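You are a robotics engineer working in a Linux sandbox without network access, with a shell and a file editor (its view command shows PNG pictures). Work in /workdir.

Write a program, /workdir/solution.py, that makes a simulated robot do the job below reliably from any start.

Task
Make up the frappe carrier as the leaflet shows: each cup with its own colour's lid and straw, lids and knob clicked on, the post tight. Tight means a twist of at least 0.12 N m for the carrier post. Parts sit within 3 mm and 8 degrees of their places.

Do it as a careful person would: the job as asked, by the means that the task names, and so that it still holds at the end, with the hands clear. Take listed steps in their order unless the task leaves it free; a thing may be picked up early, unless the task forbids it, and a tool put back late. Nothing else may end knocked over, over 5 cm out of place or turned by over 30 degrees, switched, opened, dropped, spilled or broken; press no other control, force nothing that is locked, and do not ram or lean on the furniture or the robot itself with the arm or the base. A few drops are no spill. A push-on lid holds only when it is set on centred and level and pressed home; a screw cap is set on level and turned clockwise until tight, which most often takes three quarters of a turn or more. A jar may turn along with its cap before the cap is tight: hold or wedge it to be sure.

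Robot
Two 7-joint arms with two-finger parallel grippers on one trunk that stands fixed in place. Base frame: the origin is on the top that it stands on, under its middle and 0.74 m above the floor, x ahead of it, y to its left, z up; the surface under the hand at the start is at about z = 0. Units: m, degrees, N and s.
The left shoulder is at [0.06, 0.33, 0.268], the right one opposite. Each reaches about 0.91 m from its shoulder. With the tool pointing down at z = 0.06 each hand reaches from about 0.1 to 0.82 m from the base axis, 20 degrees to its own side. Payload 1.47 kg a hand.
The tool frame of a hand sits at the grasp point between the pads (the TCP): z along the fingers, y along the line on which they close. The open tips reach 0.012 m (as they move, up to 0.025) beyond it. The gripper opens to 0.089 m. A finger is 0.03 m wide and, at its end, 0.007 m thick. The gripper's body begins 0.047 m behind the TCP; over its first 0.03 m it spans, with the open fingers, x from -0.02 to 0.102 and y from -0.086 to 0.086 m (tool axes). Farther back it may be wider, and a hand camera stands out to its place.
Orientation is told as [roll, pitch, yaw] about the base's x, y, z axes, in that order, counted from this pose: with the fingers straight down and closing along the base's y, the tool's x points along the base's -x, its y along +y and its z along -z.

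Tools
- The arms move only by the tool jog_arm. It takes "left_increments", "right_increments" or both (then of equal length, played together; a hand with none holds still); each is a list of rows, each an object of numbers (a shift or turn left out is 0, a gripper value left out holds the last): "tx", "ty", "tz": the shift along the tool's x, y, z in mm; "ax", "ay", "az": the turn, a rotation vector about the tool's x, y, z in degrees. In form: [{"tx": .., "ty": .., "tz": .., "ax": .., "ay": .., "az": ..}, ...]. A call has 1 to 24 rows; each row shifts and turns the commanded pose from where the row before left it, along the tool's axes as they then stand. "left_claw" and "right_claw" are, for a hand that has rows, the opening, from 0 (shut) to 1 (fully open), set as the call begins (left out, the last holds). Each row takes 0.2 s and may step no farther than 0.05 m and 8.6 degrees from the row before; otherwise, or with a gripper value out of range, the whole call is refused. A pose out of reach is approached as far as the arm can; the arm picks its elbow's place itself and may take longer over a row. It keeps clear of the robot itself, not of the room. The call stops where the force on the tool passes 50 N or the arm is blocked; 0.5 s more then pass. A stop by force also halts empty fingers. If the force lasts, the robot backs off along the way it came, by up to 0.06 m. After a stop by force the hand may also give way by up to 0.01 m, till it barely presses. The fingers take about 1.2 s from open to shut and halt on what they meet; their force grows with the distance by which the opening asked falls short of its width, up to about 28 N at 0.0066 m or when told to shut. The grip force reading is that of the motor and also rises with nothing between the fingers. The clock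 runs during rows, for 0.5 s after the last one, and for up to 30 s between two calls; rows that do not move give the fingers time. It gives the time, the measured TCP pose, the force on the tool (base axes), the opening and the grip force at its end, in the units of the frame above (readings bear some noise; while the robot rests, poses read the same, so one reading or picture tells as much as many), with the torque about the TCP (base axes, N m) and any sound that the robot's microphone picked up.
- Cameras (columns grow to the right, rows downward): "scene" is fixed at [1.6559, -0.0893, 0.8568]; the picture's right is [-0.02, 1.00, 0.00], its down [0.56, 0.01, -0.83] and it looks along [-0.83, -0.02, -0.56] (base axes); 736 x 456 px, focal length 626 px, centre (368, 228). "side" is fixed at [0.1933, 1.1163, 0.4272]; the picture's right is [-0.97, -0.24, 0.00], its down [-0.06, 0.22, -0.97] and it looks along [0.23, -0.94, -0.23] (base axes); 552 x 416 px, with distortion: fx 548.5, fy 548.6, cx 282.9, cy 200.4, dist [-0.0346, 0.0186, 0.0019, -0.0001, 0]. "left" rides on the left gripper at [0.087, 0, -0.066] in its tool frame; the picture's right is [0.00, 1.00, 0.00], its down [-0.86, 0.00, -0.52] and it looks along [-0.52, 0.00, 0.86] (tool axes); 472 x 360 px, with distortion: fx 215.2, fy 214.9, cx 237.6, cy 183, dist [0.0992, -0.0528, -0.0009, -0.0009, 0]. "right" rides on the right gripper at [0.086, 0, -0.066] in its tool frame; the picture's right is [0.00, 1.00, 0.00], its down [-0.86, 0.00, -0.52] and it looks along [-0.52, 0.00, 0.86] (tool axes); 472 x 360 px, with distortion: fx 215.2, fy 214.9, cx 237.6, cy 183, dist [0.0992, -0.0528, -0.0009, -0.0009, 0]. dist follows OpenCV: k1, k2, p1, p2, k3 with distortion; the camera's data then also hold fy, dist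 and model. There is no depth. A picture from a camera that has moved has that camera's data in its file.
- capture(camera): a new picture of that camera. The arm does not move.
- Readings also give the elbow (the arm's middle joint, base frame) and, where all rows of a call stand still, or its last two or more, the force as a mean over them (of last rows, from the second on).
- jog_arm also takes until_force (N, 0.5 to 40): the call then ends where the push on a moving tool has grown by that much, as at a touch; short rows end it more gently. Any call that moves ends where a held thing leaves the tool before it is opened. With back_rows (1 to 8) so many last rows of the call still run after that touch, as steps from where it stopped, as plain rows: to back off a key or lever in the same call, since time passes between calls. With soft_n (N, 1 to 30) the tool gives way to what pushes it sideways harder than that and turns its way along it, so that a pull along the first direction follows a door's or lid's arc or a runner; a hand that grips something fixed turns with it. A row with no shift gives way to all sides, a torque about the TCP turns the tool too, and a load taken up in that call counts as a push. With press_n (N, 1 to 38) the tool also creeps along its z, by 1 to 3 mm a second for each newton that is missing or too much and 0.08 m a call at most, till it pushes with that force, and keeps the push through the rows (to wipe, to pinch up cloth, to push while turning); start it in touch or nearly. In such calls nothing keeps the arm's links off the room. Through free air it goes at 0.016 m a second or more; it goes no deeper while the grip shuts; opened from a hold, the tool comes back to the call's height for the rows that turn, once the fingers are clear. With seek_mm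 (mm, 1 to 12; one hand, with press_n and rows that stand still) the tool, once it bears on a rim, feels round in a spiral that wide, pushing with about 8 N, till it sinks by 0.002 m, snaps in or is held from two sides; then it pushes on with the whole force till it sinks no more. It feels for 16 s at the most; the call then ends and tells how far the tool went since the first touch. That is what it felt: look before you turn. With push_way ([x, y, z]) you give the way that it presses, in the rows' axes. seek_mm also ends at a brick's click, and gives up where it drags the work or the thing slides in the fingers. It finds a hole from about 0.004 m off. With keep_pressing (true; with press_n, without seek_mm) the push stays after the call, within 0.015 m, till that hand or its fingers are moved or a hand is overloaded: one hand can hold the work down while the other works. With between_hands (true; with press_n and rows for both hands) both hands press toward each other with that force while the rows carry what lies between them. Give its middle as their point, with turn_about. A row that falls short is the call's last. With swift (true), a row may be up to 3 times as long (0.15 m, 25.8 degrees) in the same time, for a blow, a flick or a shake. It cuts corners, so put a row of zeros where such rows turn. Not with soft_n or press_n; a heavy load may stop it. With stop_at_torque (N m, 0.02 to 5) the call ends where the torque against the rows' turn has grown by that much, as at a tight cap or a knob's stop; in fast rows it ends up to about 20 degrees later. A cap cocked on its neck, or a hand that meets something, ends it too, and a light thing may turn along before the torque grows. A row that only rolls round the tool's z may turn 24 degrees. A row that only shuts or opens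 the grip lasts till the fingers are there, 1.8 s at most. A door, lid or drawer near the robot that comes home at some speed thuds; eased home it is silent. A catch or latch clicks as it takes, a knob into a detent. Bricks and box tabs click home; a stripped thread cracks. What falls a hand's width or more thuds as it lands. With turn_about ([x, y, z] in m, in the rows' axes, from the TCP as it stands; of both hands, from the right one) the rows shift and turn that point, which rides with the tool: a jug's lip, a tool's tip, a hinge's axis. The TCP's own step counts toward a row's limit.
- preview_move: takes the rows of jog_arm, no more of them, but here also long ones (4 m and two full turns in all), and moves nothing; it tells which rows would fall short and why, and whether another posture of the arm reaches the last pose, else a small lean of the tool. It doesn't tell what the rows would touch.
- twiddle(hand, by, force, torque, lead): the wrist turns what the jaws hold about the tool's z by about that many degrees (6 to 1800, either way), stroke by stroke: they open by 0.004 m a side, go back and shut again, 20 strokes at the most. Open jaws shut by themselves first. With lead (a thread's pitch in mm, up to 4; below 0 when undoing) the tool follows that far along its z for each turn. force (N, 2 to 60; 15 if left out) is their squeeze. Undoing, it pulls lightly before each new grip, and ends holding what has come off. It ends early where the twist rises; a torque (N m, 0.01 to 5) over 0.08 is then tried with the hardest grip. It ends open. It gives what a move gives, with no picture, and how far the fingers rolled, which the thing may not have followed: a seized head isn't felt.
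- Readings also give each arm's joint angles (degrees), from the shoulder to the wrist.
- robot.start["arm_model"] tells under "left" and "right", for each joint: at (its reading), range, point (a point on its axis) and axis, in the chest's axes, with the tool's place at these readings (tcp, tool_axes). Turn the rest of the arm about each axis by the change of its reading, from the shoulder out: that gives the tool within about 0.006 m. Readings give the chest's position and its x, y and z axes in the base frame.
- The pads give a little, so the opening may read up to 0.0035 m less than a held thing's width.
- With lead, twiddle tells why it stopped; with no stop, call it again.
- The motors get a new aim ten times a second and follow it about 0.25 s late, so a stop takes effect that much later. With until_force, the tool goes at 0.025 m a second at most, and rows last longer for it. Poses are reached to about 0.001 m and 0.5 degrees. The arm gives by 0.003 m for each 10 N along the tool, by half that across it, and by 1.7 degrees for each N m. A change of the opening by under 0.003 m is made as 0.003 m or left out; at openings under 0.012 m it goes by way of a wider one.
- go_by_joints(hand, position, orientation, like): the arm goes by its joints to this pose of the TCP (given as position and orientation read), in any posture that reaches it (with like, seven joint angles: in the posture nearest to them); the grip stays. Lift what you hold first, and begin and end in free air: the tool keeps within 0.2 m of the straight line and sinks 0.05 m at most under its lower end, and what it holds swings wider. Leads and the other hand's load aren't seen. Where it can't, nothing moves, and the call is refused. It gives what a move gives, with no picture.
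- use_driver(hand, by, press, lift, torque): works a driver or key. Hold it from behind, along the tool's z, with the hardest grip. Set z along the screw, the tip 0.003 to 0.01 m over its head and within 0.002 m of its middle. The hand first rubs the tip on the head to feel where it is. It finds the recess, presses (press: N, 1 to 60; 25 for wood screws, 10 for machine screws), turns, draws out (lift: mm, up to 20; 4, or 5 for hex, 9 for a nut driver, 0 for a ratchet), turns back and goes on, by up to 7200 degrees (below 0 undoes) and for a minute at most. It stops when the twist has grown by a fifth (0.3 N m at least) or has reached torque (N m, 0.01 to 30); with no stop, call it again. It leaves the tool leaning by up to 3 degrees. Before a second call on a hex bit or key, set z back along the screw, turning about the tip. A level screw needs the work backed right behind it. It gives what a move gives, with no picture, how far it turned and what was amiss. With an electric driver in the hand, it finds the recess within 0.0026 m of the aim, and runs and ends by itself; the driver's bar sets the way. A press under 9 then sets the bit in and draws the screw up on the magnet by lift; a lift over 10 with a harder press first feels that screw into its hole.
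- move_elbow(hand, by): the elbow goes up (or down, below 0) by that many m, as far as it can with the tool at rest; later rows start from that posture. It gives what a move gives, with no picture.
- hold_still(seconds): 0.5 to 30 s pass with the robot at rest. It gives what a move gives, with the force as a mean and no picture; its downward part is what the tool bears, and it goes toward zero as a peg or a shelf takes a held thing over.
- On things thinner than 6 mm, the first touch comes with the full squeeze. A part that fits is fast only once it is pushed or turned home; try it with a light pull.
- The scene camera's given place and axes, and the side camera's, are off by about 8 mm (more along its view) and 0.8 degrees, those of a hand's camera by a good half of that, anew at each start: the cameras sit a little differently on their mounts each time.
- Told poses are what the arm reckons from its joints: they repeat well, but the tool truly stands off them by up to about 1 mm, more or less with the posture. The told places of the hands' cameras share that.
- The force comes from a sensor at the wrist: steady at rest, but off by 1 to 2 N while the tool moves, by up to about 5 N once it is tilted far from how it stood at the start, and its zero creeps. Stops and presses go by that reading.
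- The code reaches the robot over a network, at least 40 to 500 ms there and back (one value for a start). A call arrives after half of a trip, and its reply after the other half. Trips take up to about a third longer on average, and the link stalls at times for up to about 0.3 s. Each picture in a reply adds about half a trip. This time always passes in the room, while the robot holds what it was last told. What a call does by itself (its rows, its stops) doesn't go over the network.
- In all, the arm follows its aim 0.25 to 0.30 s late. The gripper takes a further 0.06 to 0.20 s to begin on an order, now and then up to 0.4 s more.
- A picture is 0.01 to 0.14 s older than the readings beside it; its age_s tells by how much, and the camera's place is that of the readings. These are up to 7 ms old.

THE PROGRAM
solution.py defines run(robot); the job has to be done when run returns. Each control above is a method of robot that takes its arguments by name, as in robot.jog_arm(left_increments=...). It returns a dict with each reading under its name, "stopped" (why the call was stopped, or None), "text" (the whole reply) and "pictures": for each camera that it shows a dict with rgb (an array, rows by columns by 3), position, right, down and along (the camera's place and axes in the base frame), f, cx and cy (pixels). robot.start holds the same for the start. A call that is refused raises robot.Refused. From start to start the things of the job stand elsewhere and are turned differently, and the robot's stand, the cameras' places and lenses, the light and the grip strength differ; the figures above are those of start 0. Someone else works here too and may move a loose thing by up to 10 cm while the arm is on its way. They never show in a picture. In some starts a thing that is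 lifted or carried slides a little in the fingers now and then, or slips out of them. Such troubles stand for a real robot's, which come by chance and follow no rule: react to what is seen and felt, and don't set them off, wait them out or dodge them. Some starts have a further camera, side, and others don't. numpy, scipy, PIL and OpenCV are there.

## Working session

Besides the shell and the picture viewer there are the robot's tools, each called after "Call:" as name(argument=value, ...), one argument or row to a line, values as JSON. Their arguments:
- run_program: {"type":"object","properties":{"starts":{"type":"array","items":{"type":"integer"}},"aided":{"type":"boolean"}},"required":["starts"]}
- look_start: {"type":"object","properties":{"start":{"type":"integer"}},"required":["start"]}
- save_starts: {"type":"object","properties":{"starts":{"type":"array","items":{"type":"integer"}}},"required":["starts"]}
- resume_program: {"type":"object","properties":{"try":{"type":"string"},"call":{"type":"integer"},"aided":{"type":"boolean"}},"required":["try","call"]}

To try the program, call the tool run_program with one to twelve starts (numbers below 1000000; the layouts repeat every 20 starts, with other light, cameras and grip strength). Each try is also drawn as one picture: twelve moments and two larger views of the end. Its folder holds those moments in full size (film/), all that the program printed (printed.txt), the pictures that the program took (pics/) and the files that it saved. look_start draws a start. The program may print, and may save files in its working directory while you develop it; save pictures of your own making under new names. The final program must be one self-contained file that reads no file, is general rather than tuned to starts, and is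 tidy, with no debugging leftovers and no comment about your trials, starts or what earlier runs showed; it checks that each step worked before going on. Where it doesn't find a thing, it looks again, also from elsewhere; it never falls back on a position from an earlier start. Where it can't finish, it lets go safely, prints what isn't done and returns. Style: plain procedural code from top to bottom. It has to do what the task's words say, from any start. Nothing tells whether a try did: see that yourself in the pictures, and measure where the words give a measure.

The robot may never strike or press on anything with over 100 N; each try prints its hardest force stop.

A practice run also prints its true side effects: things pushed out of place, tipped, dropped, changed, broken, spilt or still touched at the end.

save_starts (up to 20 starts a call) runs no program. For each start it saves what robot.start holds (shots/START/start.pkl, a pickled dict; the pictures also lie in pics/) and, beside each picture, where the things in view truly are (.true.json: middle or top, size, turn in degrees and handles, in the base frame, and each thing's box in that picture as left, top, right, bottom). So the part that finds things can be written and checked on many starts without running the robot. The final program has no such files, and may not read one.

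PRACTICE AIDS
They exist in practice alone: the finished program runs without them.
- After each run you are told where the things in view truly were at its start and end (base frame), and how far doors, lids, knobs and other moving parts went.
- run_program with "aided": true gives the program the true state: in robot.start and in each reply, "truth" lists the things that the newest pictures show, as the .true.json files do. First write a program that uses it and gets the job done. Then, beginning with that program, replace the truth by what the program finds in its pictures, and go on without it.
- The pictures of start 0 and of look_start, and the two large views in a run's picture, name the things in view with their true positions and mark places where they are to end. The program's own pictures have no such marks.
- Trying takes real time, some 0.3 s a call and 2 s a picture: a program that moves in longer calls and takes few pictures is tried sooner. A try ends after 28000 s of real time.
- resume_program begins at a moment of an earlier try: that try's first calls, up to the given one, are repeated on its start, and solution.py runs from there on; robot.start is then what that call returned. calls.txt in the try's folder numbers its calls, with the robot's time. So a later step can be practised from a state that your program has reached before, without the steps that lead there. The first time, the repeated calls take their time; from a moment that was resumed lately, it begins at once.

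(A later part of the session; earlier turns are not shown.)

```bash
cd /workdir && cat src/c_arm.py
```

```text
# ---------------------------------------------------------------- the arm and the room round it

def call(control, **arguments):
    try:
        state['reply'] = getattr(state['robot'], control)(**arguments)
    except state['robot'].Refused as refusal:
        raise RuntimeError(f'{control} was refused: {refusal}')
    state['clicked'] |= any(sound in str(state['reply'].get('heard')) for sound in ('click', 'snap'))
    return state['reply']


def reading(name):
    return np.array(state['reply'][f"{state['hand']}_{name}"], float)


def tool_pose():
    return reading('position'), Rotation.from_euler('xyz', reading('orientation'), degrees=True).as_matrix() * [-1, 1, -1]


def shoulder(hand=None):
    start = state['robot'].start
    return np.add(start['chest position'], start['arm_model'][hand or state['hand']]['point'][0])


def chain(joints):
    """For rows of joint angles: the tool's places and axes, and a point and the direction of each joint's axis."""
    model = state['robot'].start['arm_model'][state['hand']]
    turn = np.tile(np.eye(3), (len(joints), 1, 1))
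    shift = np.tile(state['robot'].start['chest position'], (len(joints), 1))
    points, axes = [], []
    for i, (point, axis) in enumerate(zip(np.array(model['point']), unit(np.array(model['axis'])))):
        points.append(turn @ point + shift)
        axes.append(turn @ axis)
        turn = turn @ turned(np.radians(joints[:, i:i + 1] - model['at'][i]) * axis)
        shift = points[-1] - turn @ point
    return turn @ model['tcp'] + shift, turn @ np.transpose(model['tool_axes']), np.stack(points, 1), np.stack(axes, 1)


def postures(places, turns):
    """Joint angles with the elbow up for these tool poses, which of them are within easy reach, and the joints' places."""
    model = state['robot'].start['arm_model'][state['hand']]
    low, high = np.transpose(model['range'])
    joints = np.tile([0.0, 0, 0, 90, 0, 90, 0], (len(places), 1))
    wrist = places - 0.2 * turns[:, :, 2] - shoulder()
    joints[:, 0] = np.degrees(np.arctan2(wrist[:, 1], wrist[:, 0])) * model['axis'][0][2]
    _, now, _, axes = chain(joints)
    rest_of_turn = Rotation.from_matrix(turns @ now.transpose(0, 2, 1)).as_quat()
    joints[:, 6] = 2 * np.degrees(np.arctan2(np.sum(rest_of_turn[:, :3] * axes[:, 6], 1), rest_of_turn[:, 3]))
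    free = [0, 1, 3, 4, 5, 6]
    for _ in range(20):
        place, now, points, axes = chain(joints)
        error = np.hstack([places - place, 0.3 * Rotation.from_matrix(turns @ now.transpose(0, 2, 1)).as_rotvec()])
        slopes = np.concatenate([np.cross(axes, place[:, None] - points), 0.3 * axes], 2)[:, free]
        step = np.linalg.solve(slopes @ slopes.transpose(0, 2, 1) + 1e-4 * np.eye(6), slopes @ error[:, :, None])[:, :, 0]
        joints[:, free] += np.degrees(step / np.maximum(1, np.abs(step).max(1, keepdims=True) / 0.4))
        joints[:, 6] = (joints[:, 6] + 180) % 360 - 180
        joints[:, :6] = np.clip(joints[:, :6], low[:6] + 5, high[:6] - 5)
    easy = (np.linalg.norm(error, axis=1) < 0.001) & (np.abs(joints[:, 6]) < 145) & (joints[:, 5] > 14)
    return joints, easy & (np.linalg.norm(points[:, 5] - shoulder(), axis=1) < 0.638), points


def box_points(boxes, spacing):
    points = []
    for a, b in np.array(boxes):
        grid = np.stack(np.meshgrid(*[np.linspace(i, j, int(abs(j - i) / spacing) + 2) for i, j in zip(a, b)]), -1).reshape(-1, 3)
        points.append(grid[np.any(np.isclose(grid, a) | np.isclose(grid, b), 1)])
    return np.concatenate(points).astype(np.float32)


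@functools.lru_cache(None)
def hand_points(gap):
    """Points on the finger tips, and on the rest of the hand, in tool axes."""
    fingers = finger_boxes(gap)
    return box_points(fingers[:4], 0.007), box_points([*fingers[4:], *HAND], 0.014)


def obstacles(skip=None):
    """Maps of the height of all that is known, widened by 2, 8, 20 and 48 mm."""
    other_arm = (*shoulder(OTHER[state['hand']])[:2], 0.1, 0.9)
    heights, maps = height_map(skip, state['fixtures'] + [other_arm], 0.006), {}
    kernels = [cv2.getStructuringElement(shape, (3, 3)) for shape in (cv2.MORPH_RECT, cv2.MORPH_CROSS, cv2.MORPH_CROSS)]
    for n in range(24):
        heights = cv2.dilate(heights, kernels[n % 3])
        if 2 * n + 2 in (2, 8, 20, 48):
            maps[2 * n + 2] = heights
    return maps


def headroom(heights, points):
    """For each row of points, by how much the lowest one clears the height map."""
    return (points[..., 2] - height_at(heights, points)).min(1)


def carried(points, places, turns):
    """Points in tool axes, for each of these tool poses."""
    return places[:, None].astype(np.float32) + points @ turns.transpose(0, 2, 1).astype(np.float32)


def arm_headroom(maps, joints):
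    """By how much the upper arm, the forearm and the wrist clear the things under them."""
    links = [joints[:, a] + (joints[:, b] - joints[:, a]) * share for a, b in ((1, 3), (3, 5), (5, 6)) for share in (0.25, 0.5, 0.75, 1)]
    return headroom(maps[48], np.stack(links, 1)) - 0.05


def pose_costs(places, turns, gap, maps):
    """How awkward it is to come down on these tool poses: infinite where the hand would touch or the arm not reach."""
    tips, body = hand_points(round(float(gap), 3))
    costs = (1 + turns[:, 2, 2]) * 1.5
    costs[turns[:, 2, 2] > 0.04] = np.inf
    for hand, place, turn in state['barred']:
        near = (np.linalg.norm((places - place) * [1, 1, 0.4], axis=1) < 0.04) & (np.sum(turns * turn, (1, 2)) > 2.7)
        costs[near & (hand == state['hand'])] = np.inf
    for points, least, margin, wider in ((tips, -0.001, 2, 8), (body, 0.005, 8, 20)):
        left = np.flatnonzero(np.isfinite(costs))
        for chunk in np.array_split(left, len(left) // 300 + 1) if len(left) else []:
            world = carried(points, places[chunk], turns[chunk])
            costs[chunk] += np.where(headroom(maps[margin], world) < least, np.inf, 0.5 * (headroom(maps[wider], world) < least))
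    left = np.flatnonzero(np.isfinite(costs))
    if len(left):
        joints, easy, points = postures(places[left], turns[left])
        easy &= (arm_headroom(maps, points) > 0) & (np.linalg.norm(points[:, 5] + 0.07 * UP - shoulder(), axis=1) < 0.642)
        strain = 0.3 * (joints[:, 6] / 145) ** 4 + 0.2 * (joints[:, 4] / 90) ** 2 + np.maximum(0, 35 - joints[:, 5]) / 60
        costs[left] += np.where(easy, strain, np.inf)
    return costs


def tool_poses(p, a, feet, axes):
    """For each way of holding a part (its foot and axis in tool axes), 24 tool poses round the part at p, a."""
    spokes = rings(np.array([[1.0, 0]]), a, 24)[0]
    part = np.stack([spokes, np.cross(a, spokes), np.broadcast_to(a, spokes.shape)], 2)
    radial = unit(np.cross([0, -1, 0], axes))
    turns = part @ np.stack([radial, np.cross(axes, radial), axes], 1)[:, None]
    return (p - (turns @ feet[:, None, :, None])[..., 0]).reshape(-1, 3), turns.reshape(-1, 3, 3)


def load():
    """The part in the hand, with its pose brought up to date; None if the hand is empty."""
    for thing in parts():
        if thing['held']:
            place, turn = tool_pose()
            thing['p'], thing['a'] = place + turn @ thing['held'][0], turn @ thing['held'][1]
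            return thing
    return None


def follow(poses, step=0.04, claw=None, **options):
    """Moves the tool through these poses in straight lines; tells why it was stopped, if it was."""
    rows, ends, (place, turn) = [], [], tool_pose()
    for goal, goal_turn in poses:
        spin = Rotation.from_matrix(turn.T @ goal_turn).as_rotvec()
        count = int(max(np.linalg.norm(goal - place) / step, np.degrees(np.linalg.norm(spin)) / 8)) + 1
        for i in range(count):
            shift = (goal - place) / count @ turn @ turned(spin * i / count)
            rows.append(dict(zip(('tx', 'ty', 'tz', 'ax', 'ay', 'az'), np.r_[shift * 1000, np.degrees(spin) / count].tolist())))
            ends.append(place + (goal - place) * (i + 1) / count)
        place, turn = goal, goal_turn
    if claw is not None:
        options[state['hand'] + '_claw'] = float(np.clip(claw / FULL_GAP, 0, 1))
    for chunk in np.array_split(np.arange(len(rows)), (len(rows) - 1) // 24 + 1):
        stopped = call('jog_arm', **{state['hand'] + '_increments': [rows[i] for i in chunk]}, **options)['stopped']
        if load() and reading('finger_gap') < 0.4 * load()['width']:
            raise RuntimeError(f"the {load()['name']} slipped out of the fingers")
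        if stopped or np.linalg.norm(reading('position') - ends[chunk[-1]]) > 0.008:
            return stopped or 'it fell short'
    return None


def rise(height, **options):
    place, turn = tool_pose()
    return follow([(place + height * UP, turn)], **options)


def set_gap(gap):
    follow([tool_pose()], claw=gap)


def swing(turn, place):
    """A tool's orientation as its lean (a rotation vector) and its turn from the direction of the arm."""
    axis = np.cross(-UP, turn[:, 2])
    lean = unit(axis) * np.arctan2(np.linalg.norm(axis), -turn[2, 2])
    ahead, arm = turned(-lean) @ turn[:, 0], place - 0.2 * turn[:, 2] - shoulder()
    heading = np.arctan2(arm[1], arm[0])
    return np.r_[lean, heading + (np.arctan2(ahead[1], ahead[0]) - heading + np.pi) % (2 * np.pi) - np.pi]


def on_top(xy):
    """How far points lie inside the part of the table between the robot and the mat's far side."""
    corners = [shoulder('left'), shoulder('right'), *slab_corners('mat')] if things['mat']['p'] is not None else None
    if corners is None:
        return np.ones(xy.shape[:-1])
    hull = cv2.convexHull(np.float32(corners)[:, :2].copy())[:, 0]
    sides = unit(np.roll(hull, -1, 0) - hull)
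    return ((xy[..., None, 1] - hull[:, 1]) * sides[:, 0] - (xy[..., None, 0] - hull[:, 0]) * sides[:, 1]).min(-1)


def raise_elbow():
    """Brings the elbow back up to where the plans reckon with it."""
    elbow = postures(*(part[None] for part in tool_pose()))[2][0, 3]
    if np.linalg.norm(elbow - reading('elbow')) > 0.07 and elbow[2] > reading('elbow')[2] + 0.004:
        call('move_elbow', hand=state['hand'], by=float(elbow[2] - reading('elbow')[2]))


def route(goal, goal_turn, points, spacing):
    """Poses on the way to a goal that is low, short, within reach and over bare table, for the hand with these points."""
    (place, turn), maps = tool_pose(), obstacles()
    first, last = swing(turn, place), swing(goal_turn, goal)
    count = max(np.linalg.norm((goal - place)[:2]) / spacing, np.abs(last - first).max() / (4 * spacing), 6)
    share = np.linspace(0, 1, int(count) + 2)[:, None]
    angles = first + (last - first) * share
    turns = turned(angles[:, :3]) @ turned(angles[:, 3:] * UP) * [1, -1, -1]
    bulges = np.vstack([0 * UP] + [width * level(np.arange(8) * np.pi / 4) for width in (0.05, 0.11, 0.2)])
    paths = (place + (goal - place) * share + bulges[:, None] * np.sin(np.pi * share)) * [1, 1, 0]
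    costs = 0.25 * np.linalg.norm(np.diff(paths, axis=1), axis=2).sum(1)
    lower = np.minimum(maps[20], 0.3)  # What is higher than that has to be passed at its side.
    for i, path in enumerate(paths):
        world = carried(points, path, turns)
        needed = 0.012 - headroom(lower, world)
        needed[[0, -1]] = place[2], goal[2]
        needed = np.minimum(np.maximum.accumulate(needed), np.maximum.accumulate(needed[::-1])[::-1])
        path[:, 2] = np.max([needed, np.r_[needed[1:], 0], np.r_[0, needed[:-1]]], 0)
        costs[i] += path[:, 2].mean() + (np.inf if height_at(maps[2], world[1:]).max() > 0.5 else 0)
    _, easy, joints = postures(paths.reshape(-1, 3), np.tile(turns, (len(paths), 1, 1)))
    costs += 3 * (~easy | (arm_headroom(maps, joints) < 0)).reshape(len(paths), -1).mean(1)
    if load():
        costs += np.mean(3 * np.clip(0.12 - on_top(paths), 0, 1) + 0.25 * (height_at(maps[20], paths) > 0.012), 1)
    return list(zip(paths[np.argmin(costs)], turns)) if np.isfinite(costs.min()) else None


def travel(goal, goal_turn, claw=None):
    """Goes up, across and down to a pose."""
    (place, turn), held = tool_pose(), load()
    points = np.vstack(hand_points(round(float(reading('finger_gap')), 3)) + (hand_points(round(claw, 3)) if claw else ()))
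    if held:
        part = slices(held).reshape(-1, 3)
        sag = np.clip(part[:, 2].max() - place[2] + finger_reach(held['width']), 0, 0.03)  # It may slide down by so much.
        points = np.vstack([points, (part - sag * UP - place) @ turn]).astype(np.float32)
    spacing, stopped = 0.02 if held else 0.03, 'there is no clear way'
    poses = route(goal, goal_turn, points, spacing)
    if poses:
        stopped = poses[0][0][2] > place[2] + 0.004 and rise(poses[0][0][2] - place[2], step=spacing)
        stopped = stopped or follow([*poses[1:], (poses[-1][0], goal_turn), (goal, goal_turn)], step=1.25 * spacing, claw=claw)
    if stopped:
        state['barred'].append((state['hand'], goal, goal_turn))
    expect(stopped)
    raise_elbow()


def expect(stopped):
    if stopped:
        raise RuntimeError(f'the arm was stopped: {stopped}')


def go_by_joints(place, turn):
    joints = postures(place[None], turn[None])[0][0]
    angles = Rotation.from_matrix(turn * [-1, 1, -1]).as_euler('xyz', degrees=True)
    expect(call('go_by_joints', hand=state['hand'], position=place.tolist(), orientation=angles.tolist(), like=joints.tolist())['stopped'])


def upright_tool(heading):
    """The tool pointing down with its camera on this side."""
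    return turned(heading * UP) * [1, -1, -1]


def ready_pose():
    side = np.sign(shoulder()[1])
    return shoulder() * [1, 1, 0] + [0.25, -0.1 * side, 0.42], upright_tool(-0.4 * side)


def go_ready():
    """Takes the empty hand up to where it is clear of everything, and untwists the arm there."""
    travel(*ready_pose())
    go_by_joints(*ready_pose())


def park():
    """Takes the hand out to its own side and back."""
    heading = 2.2 * np.sign(shoulder()[1])
    go_by_joints(shoulder() * [1, 1, 0] + 0.4 * level(heading) + 0.42 * UP, upright_tool(heading))
```

```bash
cd /workdir && head -330 src/e_job.py
```

```text
# ---------------------------------------------------------------- taking and putting

def seat_of(thing):
    """The part that this one is set on; None if that is the carrier."""
    below = {'knob': 'post', 'lid': thing['colour'] + ' cup', 'straw': thing['colour'] + ' lid'}
    return things[below[thing['kind']]] if thing['kind'] in below else None


def goal(thing):
    """Where the part's foot belongs, and how far above that it begins to go in."""
    kind, below = thing['kind'], seat_of(thing)
    if kind == 'post':
        return on_carrier(0, 0, SLABS['carrier'][2]), 0.011
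    if kind == 'knob':
        return below['p'] + 0.15 * below['a'], 0.012
    if kind == 'lid':
        return below['p'] + (size(below)[1] - LID_OVERLAP) * below['a'], LID_OVERLAP
    if kind == 'straw':
        top = below['p'] + size(below)[1] * below['a']
        return np.r_[top[:2], WELL_FLOOR + FLOOR], top[2] - WELL_FLOOR - FLOOR
    well = thing['well'] if kind == 'pot' else {**CUP_WELLS, **TIN_WELLS}[thing['colour']]
    return on_carrier(*well, WELL_FLOOR), SLABS['carrier'][2] - WELL_FLOOR


@functools.lru_cache(None)
def holds(kind):
    """The ways to hold a part: its foot and axis in tool axes, its width, the opening, a cost, and whether it can go in so."""
    ways, (radii, heights) = [], SHAPES[kind][1:-1].T
    leans = [sign * lean for lean in (0, 10, 20, 30, 45, 60, 75, 90, 110, 120, 135, 150, 165, 180) for sign in (1, -1)][1:-1]
    for (rank, (height, width, depth)), lean in itertools.product(enumerate(GRIPS[kind]), leans):
        axis = -np.array([np.sin(np.radians(lean)), 0, np.cos(np.radians(lean))])
        fitting = rank < 2 and abs(lean) <= LEANS[kind]
        for aside in (0, 0.008, -0.008) if rank < 2 or abs(lean) > 90 else (0,):
            foot = [aside, 0, finger_reach(width) - depth] - height * axis
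            points = np.vstack(hand_points(width)) - foot
            along = points @ axis
            room = np.linalg.norm(points - along[:, None] * axis, axis=1) - np.interp(along - 0.001, heights, radii, -1, -1)
            cost = abs(lean) / 100 * fitting + 0.25 * rank + 0.3 * (aside != 0) + 3 * (kind == 'post' and (lean, aside) != (0, 0))
            if room.min() > -0.0015:
                ways += [(foot, axis, width, width + 0.014, cost, fitting), (foot, axis, width, width + 0.007, cost + 1, fitting)]
    return [np.array(column) for column in zip(*ways)]


def hold_costs(thing, p, a, maps, wanted=True):
    """For each way to hold the part at this pose: the cost of the best tool pose, and that pose."""
    feet, axes, _, gaps, _, _ = holds(thing['kind'])
    places, turns = tool_poses(p, a, feet, axes)
    costs = np.full(len(places), np.inf)
    for gap in np.unique(gaps[np.broadcast_to(wanted, len(gaps))]):
        chosen = np.repeat(wanted & (gaps == gap), 24)
        costs[chosen] = pose_costs(places[chosen], turns[chosen], gap, maps)
    best = np.arange(len(feet)) * 24 + costs.reshape(-1, 24).argmin(1)
    return costs[best], places[best], turns[best]


def free_spots(thing, maps):
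    """A few level, open spots within easy reach where the part can be set down, the best first."""
    spots = table_spots(0.02, 0)
    round_it = spots[:, None] + 0.05 * level(np.arange(8) * np.pi / 4)[:, :2]
    floor = height_at(height_map(thing), round_it)
    room = [headroom(maps[48], np.dstack([points, np.broadcast_to(0.009, points.shape[:2])])) > 0 for points in (spots[:, None], round_it)]
    costs = np.linalg.norm(spots - thing['p'][:2], axis=1) + 0.4 * ~room[1] + 4 * np.clip(0.12 - on_top(spots), 0, 1)
    for hand in {state['hand'], 'right'}:
        costs += 4 * np.clip(np.abs(np.linalg.norm(spots - shoulder(hand)[:2], axis=1) - 0.47) - 0.12, 0, 1)
    costs[~room[0] | (np.ptp(floor, axis=1) > 0)] = np.inf
    chosen = []
    while np.isfinite(costs.min()) and len(chosen) < 3:
        chosen.append(spots[np.argmin(costs)])
        costs[np.linalg.norm(spots - chosen[-1], axis=1) < 0.09] = np.inf
    return chosen


def leaning(degrees, headings):
    return np.cos(np.radians(degrees)) * UP + np.sin(np.radians(degrees)) * level(headings)


def resting_poses(thing, maps):
    """How the part can be left at the free spots: its foot and axis as it is let go, and the tilt that it settles at."""
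    spots, floor, stops = free_spots(thing, maps), relief(thing), []
    for (lean, settled, sink), spot in itertools.product(RELEASES[thing['kind']], spots):
        toward_arm = np.arctan2(*(shoulder()[:2] - spot)[::-1])
        axes = leaning(lean, toward_arm + np.radians([0, 60, -60, 120, -120, 180] if lean % 180 else [0]))
        flat = np.full_like(floor, height_at(floor, spot[None, None])[0, 0])
        feet, hemmed_in = (rest(thing, np.tile(spot, (len(axes), 1)), axes, heights) for heights in (flat, maps[20]))
        stops += [(feet[i] + sink * UP, axes[i], settled) for i in np.flatnonzero(hemmed_in[:, 2] < feet[:, 2] + 0.001)]
    return stops


def plan(thing):
    """How to take a part: the tool's pose, the part's width, the opening, and where to leave it if it can't go straight in.

    Only the right hand puts parts in; the left one just brings them nearer. None if there is no way.
    """
    maps, right = obstacles(thing), state['hand'] == 'right'
    _, _, widths, gaps, own, fitting = holds(thing['kind'])
    stops, remaining = [None] * len(own), {}
    for wanted in (gaps > widths + 0.01, True):
        onward = own + hold_costs(thing, goal(thing)[0], UP, maps, fitting & wanted & right)[0]
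        here, places, turns = hold_costs(thing, thing['p'], thing['a'], maps, wanted is True or np.isfinite(onward))
        if np.isfinite((here + onward).min()):
            break
    for stop in resting_poses(thing, maps) if np.isfinite(here.min()) and np.isinf((here + onward).min()) else []:
        costs = hold_costs(thing, *stop[:2], maps)[0]
        rest_of_way = remaining.get(stop[2], np.inf)
        if abs(tilt(stop[1]) - stop[2]) < 1:
            rest_of_way = (costs + onward).min() if right else 0
            remaining[stop[2]] = min(remaining.get(stop[2], np.inf), rest_of_way)
        for i in np.flatnonzero(own + costs + rest_of_way < onward):
            onward[i], stops[i] = own[i] + costs[i] + rest_of_way, stop
        if np.isfinite((here + onward).min()):
            break
    best = np.argmin(here + onward)
    return (places[best], turns[best], widths[best], gaps[best], stops[best]) if np.isfinite((here + onward)[best]) else None


def choose_hand(thing):
    """Changes over to the hand that can take the part, the right one if it can; returns that hand's plan."""
    working = state['hand']
    for hand in ('right', 'left') if np.linalg.norm((thing['p'] - shoulder('right'))[:2]) > 0.6 else ('right',):
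        state['hand'] = hand
        way = plan(thing)
        state['hand'] = working
        if way and hand != working:
            go_ready()
            park()
            state['hand'] = hand
            go_by_joints(*ready_pose())
            if not state['mount'][hand].any():
                calibrate([])
        if way:
            return way
    seek(thing)
    raise RuntimeError(f"there is no way to take the {thing['name']}")


def take(thing):
    """Grips a part and lifts it off; returns where it has to be set down first, if anywhere."""
    for _ in range(6):
        if thing['p'] is None or doubtful(thing, 0.5) and not study(thing):
            seek(thing)
        place, turn, thing['width'], thing['gap'], stop = choose_hand(thing)
        if abs(reading('joint angles')[2]) > 80:
            go_ready()
        travel(place + 0.06 * UP, turn, thing['gap'])
        before = thing['p'], thing['a']
        if locate(thing):
            break
    else:
        raise RuntimeError(f"the {thing['name']} can't be made out")
    twist = turned(np.cross(before[1], thing['a']))
    place, turn = thing['p'] + twist @ (place - before[0]), twist @ turn
    follow([(place + 0.055 * UP, turn)])
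    thing.update(moved=state['count'], placed=False, faint=False)
    follow([(place + 0.012 * UP, turn)], step=0.005, until_force=5)
    if reading('position')[2] < place[2] + 0.016:
        follow([(place, turn)], step=0.003, until_force=5)
    if reading('position')[2] > place[2] + 0.003:
        thing['score'] = 0
        raise RuntimeError(f"the fingers met something on their way to the {thing['name']}")
    set_gap(0)
    if not 0.5 * thing['width'] < reading('finger_gap') + 0.001 < thing['width'] + 0.005:
        thing['score'] = 0
        raise RuntimeError(f"the fingers did not close on the {thing['name']}")
    place, turn = tool_pose()
    foot, axis = (thing['p'] - place) @ turn, thing['a'] @ turn
    thing['held'] = foot * [1, 0, 1], unit(axis * [1, 0, 1])
    if measure_grip(thing, look(), lifted=False) < 0.3:
        let_go(thing)
        thing['score'] = 0
        raise RuntimeError(f"what the fingers held doesn't look like the {thing['name']}")
    if thing['kind'] in ('post', 'straw') and tilt(thing['a']) < 20:
        expect(rise(0.04, step=0.008))
    return stop


def aim(thing, p, a):
    """The tool's pose, nearest to its present one, that puts the held part's foot at p and its axis along a."""
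    turn = tool_pose()[1]
    axis = np.cross(turn @ thing['held'][1], a)
    turn = turned(unit(axis) * np.arcsin(min(1, np.linalg.norm(axis)))) @ turn
    return p - turn @ thing['held'][0], turn


def carry(thing, p, a, height):
    """Takes the held part to this height over a pose, with the hand turned so that it can come down; False if it can't."""
    places, turns = tool_poses(p, a, *(np.array([value]) for value in thing['held']))
    costs = pose_costs(places + 0.003 * UP, turns, thing['gap'], obstacles())
    costs += 0.05 * (1 - turns[:, :, 0] @ tool_pose()[1][:, 0])
    if np.isfinite(costs.min()):
        place, turn = places[np.argmin(costs)] + height * UP, turns[np.argmin(costs)]
        if np.linalg.norm(place - reading('position')) > 0.012 or np.trace(turn.T @ tool_pose()[1]) < 2.99:
            travel(place + 0.025 * UP, turn)
        if follow([(place, turn)], step=0.005, until_force=5):  # It hangs lower than was thought.
            expect(rise(0.012, step=0.004))
    return np.isfinite(costs.min())


def let_go(thing):
    """Opens the fingers and takes the hand up from the part."""
    load()
    thing['held'], thing['moved'] = None, state['count']
    set_gap(thing['gap'])
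    expect(rise(0.06, step=0.012))


def set_down(thing, stop=None):
    """Leaves the held part at a free spot."""
    for p, a, settled in itertools.chain([stop] if stop else [], resting_poses(thing, obstacles())):
        if carry(thing, p, a, 0.025):
            measure_grip(thing, look())
            follow([aim(thing, p + 0.012 * UP, a)], step=0.005, until_force=4)
            follow([aim(thing, p - 0.005 * UP, a)], step=0.0015, until_force=2.5)
            let_go(thing)
            axis = leaning(settled, np.arctan2(a[1], a[0]))
            thing.update(p=rest(thing, middle(thing)[None, :2], axis[None], relief(thing))[0], a=axis, last=p)
            return
    raise RuntimeError(f"there is no free spot for the {thing['name']}")


def line_up(thing):
    """Brings the held part right over its seat, going by pictures of both; False if the grip doesn't allow it."""
    clear = {'lid': 0.035, 'knob': 0.035, 'straw': 0.085}.get(thing['kind'], 0.014)
    for _ in range(5):
        p, depth = goal(thing)
        if tilt(-thing['held'][1]) > LEANS[thing['kind']] or not carry(thing, p, UP, depth + clear):
            return False
        if thing['kind'] == 'straw':  # Its foot would not show against the lid.
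            follow([aim(thing, thing['p'] + 0.018 * unit(sight_line(thing['p']) * [1, 1, 0]), UP)], step=0.006, until_force=4)
        view, expected = look(), thing['p']
        held = measure_grip(thing, view)
        if not measure_carrier([view]):
            return False
        if seat_of(thing):
            fit(seat_of(thing), [view], (0.0015, 0.0015, 1e-4, 1e-4, 1e-4, 1e-4))
        if held > 0.3 and np.linalg.norm(goal(thing)[0] - p) + np.linalg.norm(thing['p'] - expected) < 0.005 and tilt(thing['a']) < 4:
            return True
    return False


def feel_for_seat(thing):
    """Dips the held part where its seat most likely is, until it goes in; returns that place, or None.

    Each touch rules out the places near it, and on a chamfer its height tells how far off the seat is.
    """
    (p, depth), (play, chamfer), side = goal(thing), SEATS[thing['kind']], tool_pose()[1][:, 1]
    grid = np.mgrid[-0.008:0.008:65j, -0.008:0.008:65j].transpose(1, 2, 0)
    seats = p + grid @ [np.cross(side, UP), side]
    belief, levels, above = (1 + np.sum((grid / (0.0016, 0.0009)) ** 2, 2)) ** -2, [], depth
    for _ in range(14):
        fits = 0.02 + np.exp(-0.5 * len(levels) * np.var(levels, 0) / 0.0003 ** 2) if levels else 1
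        spot = seats.reshape(-1, 3)[np.argmax(cv2.GaussianBlur(belief * fits, (0, 0), play / 0.0004))]
        for height, step in ((0.008, 0.005), (0.003, 0.002)):
            follow([aim(thing, spot + (max(above, depth) + height) * UP, UP)], step=step, until_force=4)
        follow([aim(thing, spot + (depth - 0.008) * UP, UP)], step=0.0012, until_force=3)
        above = load()['p'][2] - p[2]
        if above < depth + (0.004 if thing['kind'] == 'lid' else -0.004):
            return spot
        if above > depth + 0.012:
            break
        if not chamfer and not levels:  # The foot lies nearer or farther on the line of sight than was thought.
            sight = sight_line(thing['p'])
            seats = seats + (above - depth) * sight * [1, 1, 0] / min(sight[2], -0.5)
        misses = np.linalg.norm((seats - thing['p'])[..., :2], axis=2)
        belief = belief * (1 - 0.98 * np.exp(-(misses / play) ** 4))
        levels.append(above - np.minimum(misses, play + chamfer) * (chamfer > 0))
    return None


def lower(thing):
    """Lets the held part down into its seat; tells whether it went all the way."""
    spot = feel_for_seat(thing)
    if spot is None or thing['p'][2] > spot[2] + 0.015 and follow([aim(thing, spot + 0.008 * UP, UP)], step=0.005, until_force=4):
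        return False
    follow([aim(thing, spot - 0.004 * UP, UP)], step=0.0012, until_force=3)
    return thing['kind'] == 'lid' or load()['p'][2] - spot[2] < 0.007


def press():
    """Pushes down, harder each time, until a click is heard; tells whether one was."""
    for force in (13, 20, 28, 36):
        if not state['clicked']:
            rise(-0.006 - 0.0006 * force, step=0.0012, until_force=force)
    rise(min(0.012, max(0, reading('contact_force')[2]) * 0.0003), step=0.003)
    return state['clicked']


def press_knob(knob):
    """Pushes the knob home with the shut fingers: it takes more than the pads can hold it against."""
    turn = upright_tool(swing(*tool_pose()[::-1])[3])
    touch = knob['p'] + (size(knob)[1] + finger_reach(0)) * UP
    expect(follow([(touch + 0.03 * UP, turn)], step=0.01, claw=0))
    set_gap(0)
    follow([(touch - 0.005 * UP, turn)], step=0.002, until_force=3)
    home = press()
    expect(rise(0.06, step=0.012, claw=knob['gap']))
    return home


def tighten(post):
    """Screws the held post down until the wrist feels it tight; the fingers end open."""
    load()
    post['held'] = None
    for turn in (1000, 120, 120, 120, 120, 120, 120):
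        if 'torque asked' in str(call('twiddle', hand=state['hand'], by=turn, lead=1.25, torque=0.17)['stopped']):
            return True
    return False


def measure_seat(thing, views):
    """Measures a part that was let go at its goal; tells how well it fits there."""
    measure_carrier(views[-1:])
    p = goal(thing)[0]
    thing['p'], thing['a'] = p, UP
    fit(thing, views, (0.003, 0.003, 0.001, 0.01, 0.01, 0.01), (4, 3, 2, 1.5))
    if np.linalg.norm(thing['p'] - p) > 0.004 or tilt(thing['a']) > 5 or thing['kind'] in ('post', 'knob'):
        thing['p'], thing['a'] = p, UP
    return match(thing, views)[0]


def sits(thing):
    """Looks whether a part stands in its place; where a picture leaves a doubt, from more sides."""
    views, thing['placed'] = [look()], True
    while measure_seat(thing, views) < PLAIN[thing['kind']]:
        if len(views) == 3:
            thing.update(score=match(thing, views)[0], placed=False)
            found = find(thing, views, spots_round(thing['p'], 0.12, 0.003), 1)
            elsewhere = np.linalg.norm(found[1] - thing['p']) > 0.012 or tilt(found[2]) > 10
            if elsewhere and found[0] > max(0.45, thing['score'] + 0.1):
```

```bash
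cd /workdir && tail -n +331 src/e_job.py
```

```text
                adopt(thing, found, views)
                return False
            return thing['score'] > 0.6 * PLAIN[thing['kind']]
        views.append(look_at(middle(thing), 0.22, views))
    return True


def put_in(thing):
    """Puts the held part in its place and makes it fast; False if it has to be gripped anew first."""
    kind = thing['kind']
    for _ in range(3):
        if not line_up(thing):
            return False
        state['clicked'] = False
        if lower(thing) and (kind != 'lid' or press()):
            break
        print(f"The {thing['name']} did not go in; trying again.")
        expect(rise(goal(thing)[1] + 0.01, step=0.008))
    else:
        return False
    foot, axis = thing['held']
    in_line = tilt(-axis) < 4 and np.linalg.norm(np.cross(foot, axis)) < 0.004
    fast = kind == 'lid' or kind == 'post' and in_line and tighten(thing)
    let_go(thing)
    if fast or kind == 'knob' and press_knob(thing):
        thing['placed'] = True
        measure_seat(thing, [look()])
    elif kind not in ('post', 'knob'):
        thing['placed'] = sits(thing)
    return True


def recover():
    """After a mishap: frees the hand, keeping a part that it still holds, and looks for one that fell."""
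    thing = load()
    if not thing:
        set_gap(reading('finger_gap') + 0.012)
        rise(0.07, step=0.012)
    elif reading('finger_gap') > 0.4 * thing['width']:
        rise(0.04, step=0.01)
    else:
        thing['held'], thing['moved'] = None, state['count']
        over_seat = np.linalg.norm((thing['p'] - goal(thing)[0])[:2]) < 0.012
        rise(0.05, step=0.02, claw=thing['gap'])
        seated = over_seat and sits(thing)
        thing['placed'] = seated and thing['kind'] not in ('post', 'knob', 'lid')
        if not seated:
            seek(thing)


def give_up():
    """Leaves a part that the hand still holds at a free spot, or else on what is below it."""
    thing = load()
    try:
        if thing:
            set_down(thing)
    except TROUBLES:
        if load():
            rise(-reading('position')[2], step=0.005, until_force=3)
            let_go(thing)


def bring(thing):
    """Brings one part to its place, by way of free spots where the grip has to change."""
    mishap = False
    for _ in range(12):
        try:
            if mishap:
                mishap = False
                recover()
            elif thing['held']:
                if state['hand'] == 'left' or not put_in(thing):
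                    set_down(thing)
            else:
                stop = take(thing)
                if stop or not put_in(thing):
                    set_down(thing, stop)
        except TROUBLES as trouble:
            print(f"{thing['name']}: {trouble}")
            mishap = True
        if thing['placed']:
            return
    give_up()


def next_part():
    """The part whose turn it is: of the first kind that isn't done, the one tried least. None if all are in place."""
    waiting = [thing for kind in SHAPES for thing in things.values() if thing['kind'] == kind and not thing['placed']]
    return min((thing for thing in waiting if thing['kind'] == waiting[0]['kind']), key=lambda thing: thing['tries'], default=None)


def look_over():
    """Looks from three sides whether all that was put in is still in place."""
    review(look_from_sides(on_carrier(0, 0, 0.06), 0.3, lowest=0.25))


def run(robot):
    state.update(robot=robot, reply=robot.start, count=0, views=[], barred=[], fixtures=list(STAND), clicked=False,
                 mount={name: np.zeros(6) for name in ('left', 'right', 'scene')},
                 white={name: np.array([133.0, 122.0, 110.0]) for name in ('left', 'right', 'scene')})
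    list_things()
    try:
        for state['hand'] in ('right', 'left'):
            rise(max(0, 0.4 - reading('position')[2]))
        park()
        state['hand'] = 'right'
        go_by_joints(*ready_pose())
        survey()
        while next_part() and next_part()['tries'] < 3:
            thing = next_part()
            thing['tries'] += 1
            bring(thing)
            if not next_part():
                look_over()
        travel(*ready_pose())
    except TROUBLES as trouble:
        print(f'Stopping: {trouble}')
    missing = [thing['name'] for thing in things.values() if thing['kind'] in SHAPES and not thing['placed']]
    print('Not done: ' + ', '.join(missing) if missing else 'All parts are in place.')
```

```bash
cd /workdir && cat src/d_look.py
```

```text
# ---------------------------------------------------------------- looking

FLAT_PLAY = (0.02, 0.02, 1e-5, 1e-5, 1e-5, 0.1)


def look(name=None):
    name = name or state['hand']
    picture = state['robot'].capture(camera=name)['pictures'][name]
    view = make_view(name, picture, tool_pose() if name == state['hand'] else None, reading('finger_gap'))
    state['count'] = view['number'] = state['count'] + 1
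    if load():
        view['load'] = slices(load())
    elif name == state['hand']:
        state['views'] = state['views'][-13:] + [view]
    return view


def views_of(thing):
    """The pictures taken since the thing last moved."""
    return [view for view in state['views'] if view['number'] > thing['moved']]


def camera_seat():
    """The place of the hand's camera and the way that it looks, in tool axes."""
    start, hand = state['robot'].start, state['hand']
    turn = Rotation.from_euler('xyz', start[hand + '_orientation'], degrees=True).as_matrix() * [-1, 1, -1]
    return np.subtract(start['pictures'][hand]['position'], start[hand + '_position']) @ turn, start['pictures'][hand]['along'] @ turn


def sight_line(point):
    """The direction from the hand's camera to a point."""
    place, turn = tool_pose()
    return unit(point - place - turn @ camera_seat()[0])


def look_at(point, distance, earlier=(), lowest=0.0, tries=3):
    """Takes a picture of a point, from as different a side as it can from those of the earlier pictures."""
    (eye, along), maps = camera_seat(), obstacles()
    leans = np.radians([-30, -15, 0, 15, 0, 15])
    feet = eye + along * distance * np.array([1, 1, 1, 1, 1.3, 1.3])[:, None]
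    places, turns = tool_poses(point, UP, feet, -np.column_stack([np.sin(leans), 0 * leans, np.cos(leans)]))
    places[:, 2] = np.maximum(places[:, 2], lowest)
    costs = pose_costs(places - 0.02 * UP, turns, FULL_GAP, {margin: maps[max(margin, 20)] for margin in maps})
    sights = places + turns @ eye - point
    costs += 0.5 * np.linalg.norm(places - reading('position'), axis=1) + 3 * np.linalg.norm(sights, axis=1) + 2 * (unit(sights)[:, 2] < 0.7)
    costs += 0.7 * (headroom(maps[2], point + sights[:, None] * np.linspace(0.06 / distance, 1, 40)[:, None]) < 0)
    for view in earlier:
        costs += 2 * np.exp(-np.sum((unit(sights) - unit(view['eye'] - point)) ** 2, 1) / 0.25)
    if not np.isfinite(costs.min()):
        raise RuntimeError('there is no place to look from')
    try:
        travel(places[np.argmin(costs)], turns[np.argmin(costs)], FULL_GAP)
    except RuntimeError:
        if not tries:
            raise
        return look_at(point, distance, earlier, lowest, tries - 1)
    return look()


def look_from_sides(point, distance, count=3, lowest=0.0):
    """Up to so many pictures of a point, each from another side."""
    views = []
    try:
        while len(views) < count:
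            views.append(look_at(point, distance, views, lowest))
    except RuntimeError as trouble:
        print(f'Only {len(views)} of {count} pictures were taken: {trouble}')
    return views


def table_spots(step, margin):
    """Spots on the mat, between it and the robot, and within a margin round that."""
    spots = spots_round(things['mat']['p'], 0.8, step)
    spots = spots[(on_top(spots) > -margin) | (inside('mat', spots) > -0.13) & (on_top(spots) > -2 * margin)]
    for x, y, radius, _ in STAND + [(*shoulder(hand)[:2], 0.06, 0) for hand in OTHER]:
        spots = spots[np.linalg.norm(spots - [x, y], axis=1) > radius + 0.015]
    return spots


def adopt(thing, found, views):
    """Takes over a pose that a search gave, and sharpens it."""
    thing['score'], thing['p'], thing['a'] = found
    fit(thing, views, (0.004, 0.004, 0.001) + (0.1 if tilt(thing['a']) > 1 else 1e-4,) * 3, pivot=middle(thing))
    straws = [things[colour + ' straw'] for colour in COLOURS]
    if thing['kind'] == 'straw' and all(s['p'] is not None and tilt(s['a']) < 10 and not s['placed'] for s in straws):
        feet = np.array([straw['p'] for straw in straws]) * [1, 1, 0]
        if np.abs(feet - feet.mean(0)).max() < 0.07:
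            things['rack'].update(p=feet.mean(0), a=np.linalg.svd(feet - feet.mean(0))[2][0])


def find_carrier():
    """Finds the carrier from afar, then from close by, and with it how the cameras sit."""
    carrier = things['carrier']
    for attempt in range(4):
        scene = look('scene')
        score, p, a = search(carrier, [scene], np.tile(spots_round(np.array([0.45, 0.0]), 0.5, 0.01), (12, 1)))
        far = p if score > 0.4 else np.array([0.45, 0.25 * (attempt - 1.5), 0])
        views = [look_at(far, 0.4, lowest=0.36)]
        score, p, a = search(carrier, views, np.tile(spots_round(far, 0.08 if score > 0.4 else 0.35, 0.008), (30, 1)))
        if score > 0.55:
            carrier['p'], carrier['a'] = p, a
            state['mount']['scene'][:3] = np.clip((p - far) @ scene['axes'], -0.04, 0.04)
            return scene, views
    raise RuntimeError('the carrier is nowhere to be seen')


def find_flat(name, views, spots, axes):
    thing = things[name]
    tries = [search(thing, views, spots, axes=axes())]
    while max(found[0] for found in tries) < 0.45 and len(tries) < 4:
        tries.append(search(thing, views, spots, axes=axes()))
    thing['score'], thing['p'], thing['a'] = max(tries, key=lambda found: found[0])
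    fit(thing, views, FLAT_PLAY, (6, 4, 3, 2))


def calibrate(views):
    """Finds how the hand's camera sits on its mount, from four pictures of the carrier."""
    carrier = things['carrier']
    while len(views) < 4:
        views.append(look_at(carrier['p'], 0.3, views, lowest=0.23))
    fit(carrier, views, FLAT_PLAY, (10, 8, 6, 4, 3, 2, 2, 1.5), mount=True)
    if match(carrier, views)[0] < 0.6:
        raise RuntimeError('the pictures of the carrier do not agree')
    balance(views)


def survey():
    """Finds the carrier, the mat and the leaflet, and then the parts."""
    scene, views = find_carrier()
    carrier, mat = things['carrier'], things['mat']
    fit(carrier, [scene], (1e-5,) * 6, (6, 4, 3, 2), mount=True)
    find_flat('mat', [scene] + views, spots_round(carrier['p'], 0.1, 0.003), lambda: carrier['a'])
    balance([scene])
    spots = np.tile(spots_round(carrier['p'], 0.6, 0.015), (8, 1))
    away = np.arctan2(*(spots - carrier['p'][:2]).T[::-1])
    find_flat('leaflet', [scene] + views, spots, lambda: level(away - np.pi / 2 + random.uniform(-1.1, 1.1, len(spots))))
    calibrate(views)
    look_round()
    for flat, centre in ((mat, carrier['p']), (things['leaflet'], things['leaflet']['p'])):
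        find_flat(flat['name'], [scene] + state['views'], spots_round(centre, 0.1, 0.004), lambda: flat['a'])
        fit(flat, state['views'], FLAT_PLAY, (8, 6, 4, 3, 2))
    balance(state['views'])
    find_parts()


def find_parts():
    """Finds all the parts in the pictures taken so far, and gives each milk pot its well."""
    loose = [thing for thing in things.values() if thing['kind'] in SHAPES]
    spots = table_spots(0.004, 0.04)
    for thing in loose:
        found = search(thing, state['views'], spots[inside('mat', spots) > -0.03])
        if found[0] > 0.38:
            adopt(thing, found, state['views'])
    for thing in loose:
        if thing['p'] is None or match(thing, state['views'])[0] < 0.6:
            found = find(thing, state['views'], spots)
            if found[0] > 0.38:
                adopt(thing, found, state['views'])
    if things['post']['p'] is not None:  # The pin that it stands on stays there.
        state['fixtures'].append((*things['post']['p'][:2], 0.006, 0.022))
    pots = [thing for thing in parts() if thing['kind'] == 'pot']
    wells = min(itertools.permutations(POT_WELLS), key=lambda wells: sum(
        np.linalg.norm(pot['p'] - on_carrier(*well, 0)) for pot, well in zip(pots, wells)))
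    for pot, well in zip(pots + [thing for thing in loose if thing['kind'] == 'pot' and thing['p'] is None], wells):
        pot['well'] = well


def look_round(count=3):
    """Takes pictures of both ends of the mat."""
    mat = things['mat']
    for end in sorted((mat['p'] + 0.28 * mat['a'], mat['p'] - 0.28 * mat['a']), key=lambda end: end[1]):
        look_from_sides(end, 0.34, count, 0.23)


def turn_right_way(thing, views, last):
    """A post or straw that lies looks much the same from both ends; in doubt, it fell away from where its foot was."""
    shifts = np.arange(-0.014, 0.0145, 0.001)[:, None] * thing['a']
    feet = thing['p'] + np.vstack([shifts, shifts + (0.075 + size(thing)[1] / 2) * thing['a']])
    axes = np.repeat([thing['a'], -thing['a']], len(shifts), 0)
    scores = rate(thing, feet, axes, views, [cover(view, thing) for view in views], 300)[0]
    nearer = np.repeat([1, -1], len(shifts)) * np.sign((middle(thing) - last)[:2] @ thing['a'][:2])
    best = np.argmax(scores + nearer * (0.1 if thing['kind'] == 'straw' else 0.004))
    thing['p'], thing['a'] = feet[best], axes[best]


def doubtful(thing, least):
    """Whether a part needs a closer look: it matches poorly, leans or stands on an edge, and hasn't had one yet."""
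    rim = thing['p'] + 0.4 * size(thing)[0] * level(np.arange(8) * np.pi / 4)
    uneven = np.ptp(height_at(relief(thing), rim[None])) > 0
    return thing['studied'] <= thing['moved'] and (thing['score'] < least or tilt(thing['a']) > 1 or uneven)


def study(thing):
    """Measures a part from close by and from three sides; tells whether it is there."""
    views = look_from_sides(middle(thing), 0.2)
    if not views:
        return False
    found = find(thing, views, spots_round(middle(thing), 0.03, 0.003), 1)
    adopt(thing, (0, thing['p'], thing['a']), views)
    thing['score'] = match(thing, views)[0]
    if found[0] > thing['score'] - 0.04:
        adopt(thing, found, views)
    if thing['kind'] in ('post', 'straw') and tilt(thing['a']) > 45:
        turn_right_way(thing, views, thing.get('last', thing['p']))
    thing['studied'] = state['count']
    return thing['score'] > 0.45


def seek(thing):
    """Looks for a part that isn't where it was: first round its last place, then over the whole table."""
    near, thing['moved'], spots = thing['p'] is not None, state['count'], table_spots(0.004, 0.1)
    if near:
        thing['last'] = thing['p']
    for attempt in range(0 if near else 2, 4):
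        thing['p'] = None
        if attempt == 0:
            look_from_sides(np.r_[thing['last'][:2], 0.03], 0.3, lowest=0.2)
        if attempt == 2:
            for point in (things['mat']['p'], (things['mat']['p'] + shoulder() * [1, 1, 0]) / 2):
                look_from_sides(point, 0.4, 1, 0.25)
            look_round(2)
        where = spots[np.linalg.norm(spots - thing['last'][:2], axis=1) < 0.2] if attempt < 2 else spots
        if not len(where) or not views_of(thing):
            continue
        review(views_of(thing))
        found = find(thing, views_of(thing), where, 1)
        if found[0] > (0.45, 0.38, 0.38, 0.3)[attempt]:
            adopt(thing, found, views_of(thing))
            if study(thing):
                return
            spots = spots[np.linalg.norm(spots - middle(thing)[:2], axis=1) > 0.025]
    thing['p'] = None
    raise RuntimeError(f"the {thing['name']} is nowhere to be seen")


def review(views, target=None):
    """Follows other parts that these pictures show to have moved; one picture serves only for loose, standing ones."""
    several = len(views) > 1
    if several:
        measure_carrier(views)
    for thing in parts():
        near = any(np.linalg.norm(middle(thing) - view['eye']) < 0.45 for view in views)
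        if near and thing is not target and (several or not thing['placed']):
            score, sight = match(thing, views)
            if sight > 0.7 and score < 0.22:
                found = find(thing, views, spots_round(thing['p'], 0.13, 0.003), 0.75 * several)
                if found[0] > 0.58 and np.linalg.norm(found[1] - thing['p']) > 0.008:
                    thing['moved'], thing['placed'] = views[0]['number'] - 1, False
                    adopt(thing, found, views)


def locate(thing):
    """Measures a loose part from the hand's pose above it; tells whether the hand is still in place to take it."""
    view, (p, a) = look(), (thing['p'], thing['a'])
    review([view], thing)
    fit(thing, [view], (0.004, 0.004, 1e-4, 1e-4, 1e-4, 1e-4), (6, 4, 2))
    thing['score'] = match(thing, [view])[0]
    if thing['score'] > 0.4 and np.linalg.norm(thing['p'] - p) < 0.008:
        fit(thing, [view], (0.003, 0.003, 3e-4) + (0.01 if tilt(a) > 1 else 1e-4,) * 3, pivot=middle(thing))
        return not doubtful(thing, 0.62)
    thing['p'], thing['a'] = p, a
    found = search(thing, [view], spots_round(middle(thing), 0.13, 0.003))
    if found[0] > 0.55 and np.linalg.norm(found[1] - p) > 0.006:
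        thing['moved'] = view['number'] - 1
        adopt(thing, found, [view])
    elif thing['faint'] and thing['studied'] > thing['moved']:
        return True
    else:  # It may just show badly from here.
        thing['faint'] = study(thing) and np.linalg.norm(thing['p'] - p) < 0.005
        if thing['score'] <= 0.45:
            seek(thing)
    return False


def ends_at(straw, view, hidden, feet, axes):
    """From 0 to 1, how plainly the straw's colour reaches just as far as these feet."""
    sight = unit(view['eye'] - feet)
    across = np.cross(np.cross(axes, sight), axes)
    step = 0.0028 * axes / np.maximum(np.linalg.norm(across, axis=1, keepdims=True), 0.2)
    pixels = project(view, (feet + size(straw)[0] * unit(across))[:, None] + step[:, None] * np.array([[1], [2], [-1], [-2]]))
    own = has_paint(view, pixels, straw['colour'])
    return np.where(sample(hidden, pixels, 9).max(1) > feet[:, 2], 0.5, own[:, :2].mean(1) * (1 - own[:, 2:].mean(1)))


def measure_grip(thing, view, lifted=True):
    """Measures how the part sits between the fingers, allowing for a slide or a swivel; tells how well that fits."""
    place, turn = view['tool']
    pivot, hidden = place + turn[:, 2] * (finger_reach(thing['width']) - 0.008), cover(view, thing)
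    across = unit(np.cross(turn[:, 1], UP))
    slides = np.array([0.003 * across, 0.008 * np.cross(turn[:, 1], across)])
    hangs = lifted and abs((middle(thing) - pivot) @ across) < 0.012  # Then its weight makes it slide rather than swivel.
    unlikely = (0.06, 0.03 if lifted else 0.06, 0.08 if hangs else 0.05)
    play = 0.2 if thing['kind'] != 'straw' else 0.05 if lifted else 0.002  # A straw's swivel shows only at its foot.
    slips = np.outer(np.maximum(0, np.arange(-6, 4.2 * lifted, 0.1)), [0, 1, 0])
    for spread, count in ((1, 3000), (0.35, 900), (0.12, 450)):
        noise = random.normal(size=(count, 3)) * spread * random.choice([0, 0.5, 1, 1.4], (count, 3))
        slips = np.vstack([slips, np.resize(slips, (count, 3)) + noise])
        swivel = turned(play * slips[:, 2:] * turn[:, 1])
        feet, axes = pivot + swivel @ (thing['p'] - pivot) + slips[:, :2] @ slides, swivel @ thing['a']
        scores, sight = rate(thing, feet, axes, [view], [hidden], 120)
        if thing['kind'] == 'straw':
            scores *= 0.6 + 0.4 * ends_at(thing, view, hidden, feet, axes)
        best = np.argsort(np.abs(slips) ** 0.7 @ unlikely - scores * sight / (sight + 0.05))[:6]
        slips = slips[best]
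    thing['p'], thing['a'] = feet[best[0]], axes[best[0]]
    fit(thing, [view], (0.001, 0.0005, 0.001, 0.01, play / 10, 0.01), axes=turn, pivot=pivot)
    thing['held'], view['load'] = ((thing['p'] - place) @ turn, thing['a'] @ turn), slices(thing)
    return match(thing, [view])[0]


def measure_carrier(views):
    """Brings the carrier's pose up to date, and with it that of the parts on it; False if the pictures deny it."""
    carrier = things['carrier']
    placed = [(thing, (thing['p'] - carrier['p']) @ frame(carrier)) for thing in parts() if thing['placed']]

    def take_along():
        for thing, local in placed:
            thing['p'] = on_carrier(*local)

    before = carrier['p'], carrier['a']
    fit(carrier, views, (0.002, 0.002, 1e-5, 1e-5, 1e-5, 0.01), (4, 2, 1.5))
    take_along()
    score, sight = match(carrier, views)
    if score < 0.45 and sight > 0.1:
        spots = np.tile(spots_round(before[0], 0.12, 0.004), (4, 1))
        found = search(carrier, views, spots, axes=unit(before[1] + random.normal(size=(len(spots), 3)) * [0.2, 0.2, 0]))
        carrier['p'], carrier['a'] = found[1:] if found[0] > max(0.45, score + 0.1) else before
        take_along()
        fit(carrier, views, (0.002, 0.002, 1e-5, 1e-5, 1e-5, 0.01))
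        take_along()
    return sight < 0.1 or match(carrier, views)[0] > 0.35
```

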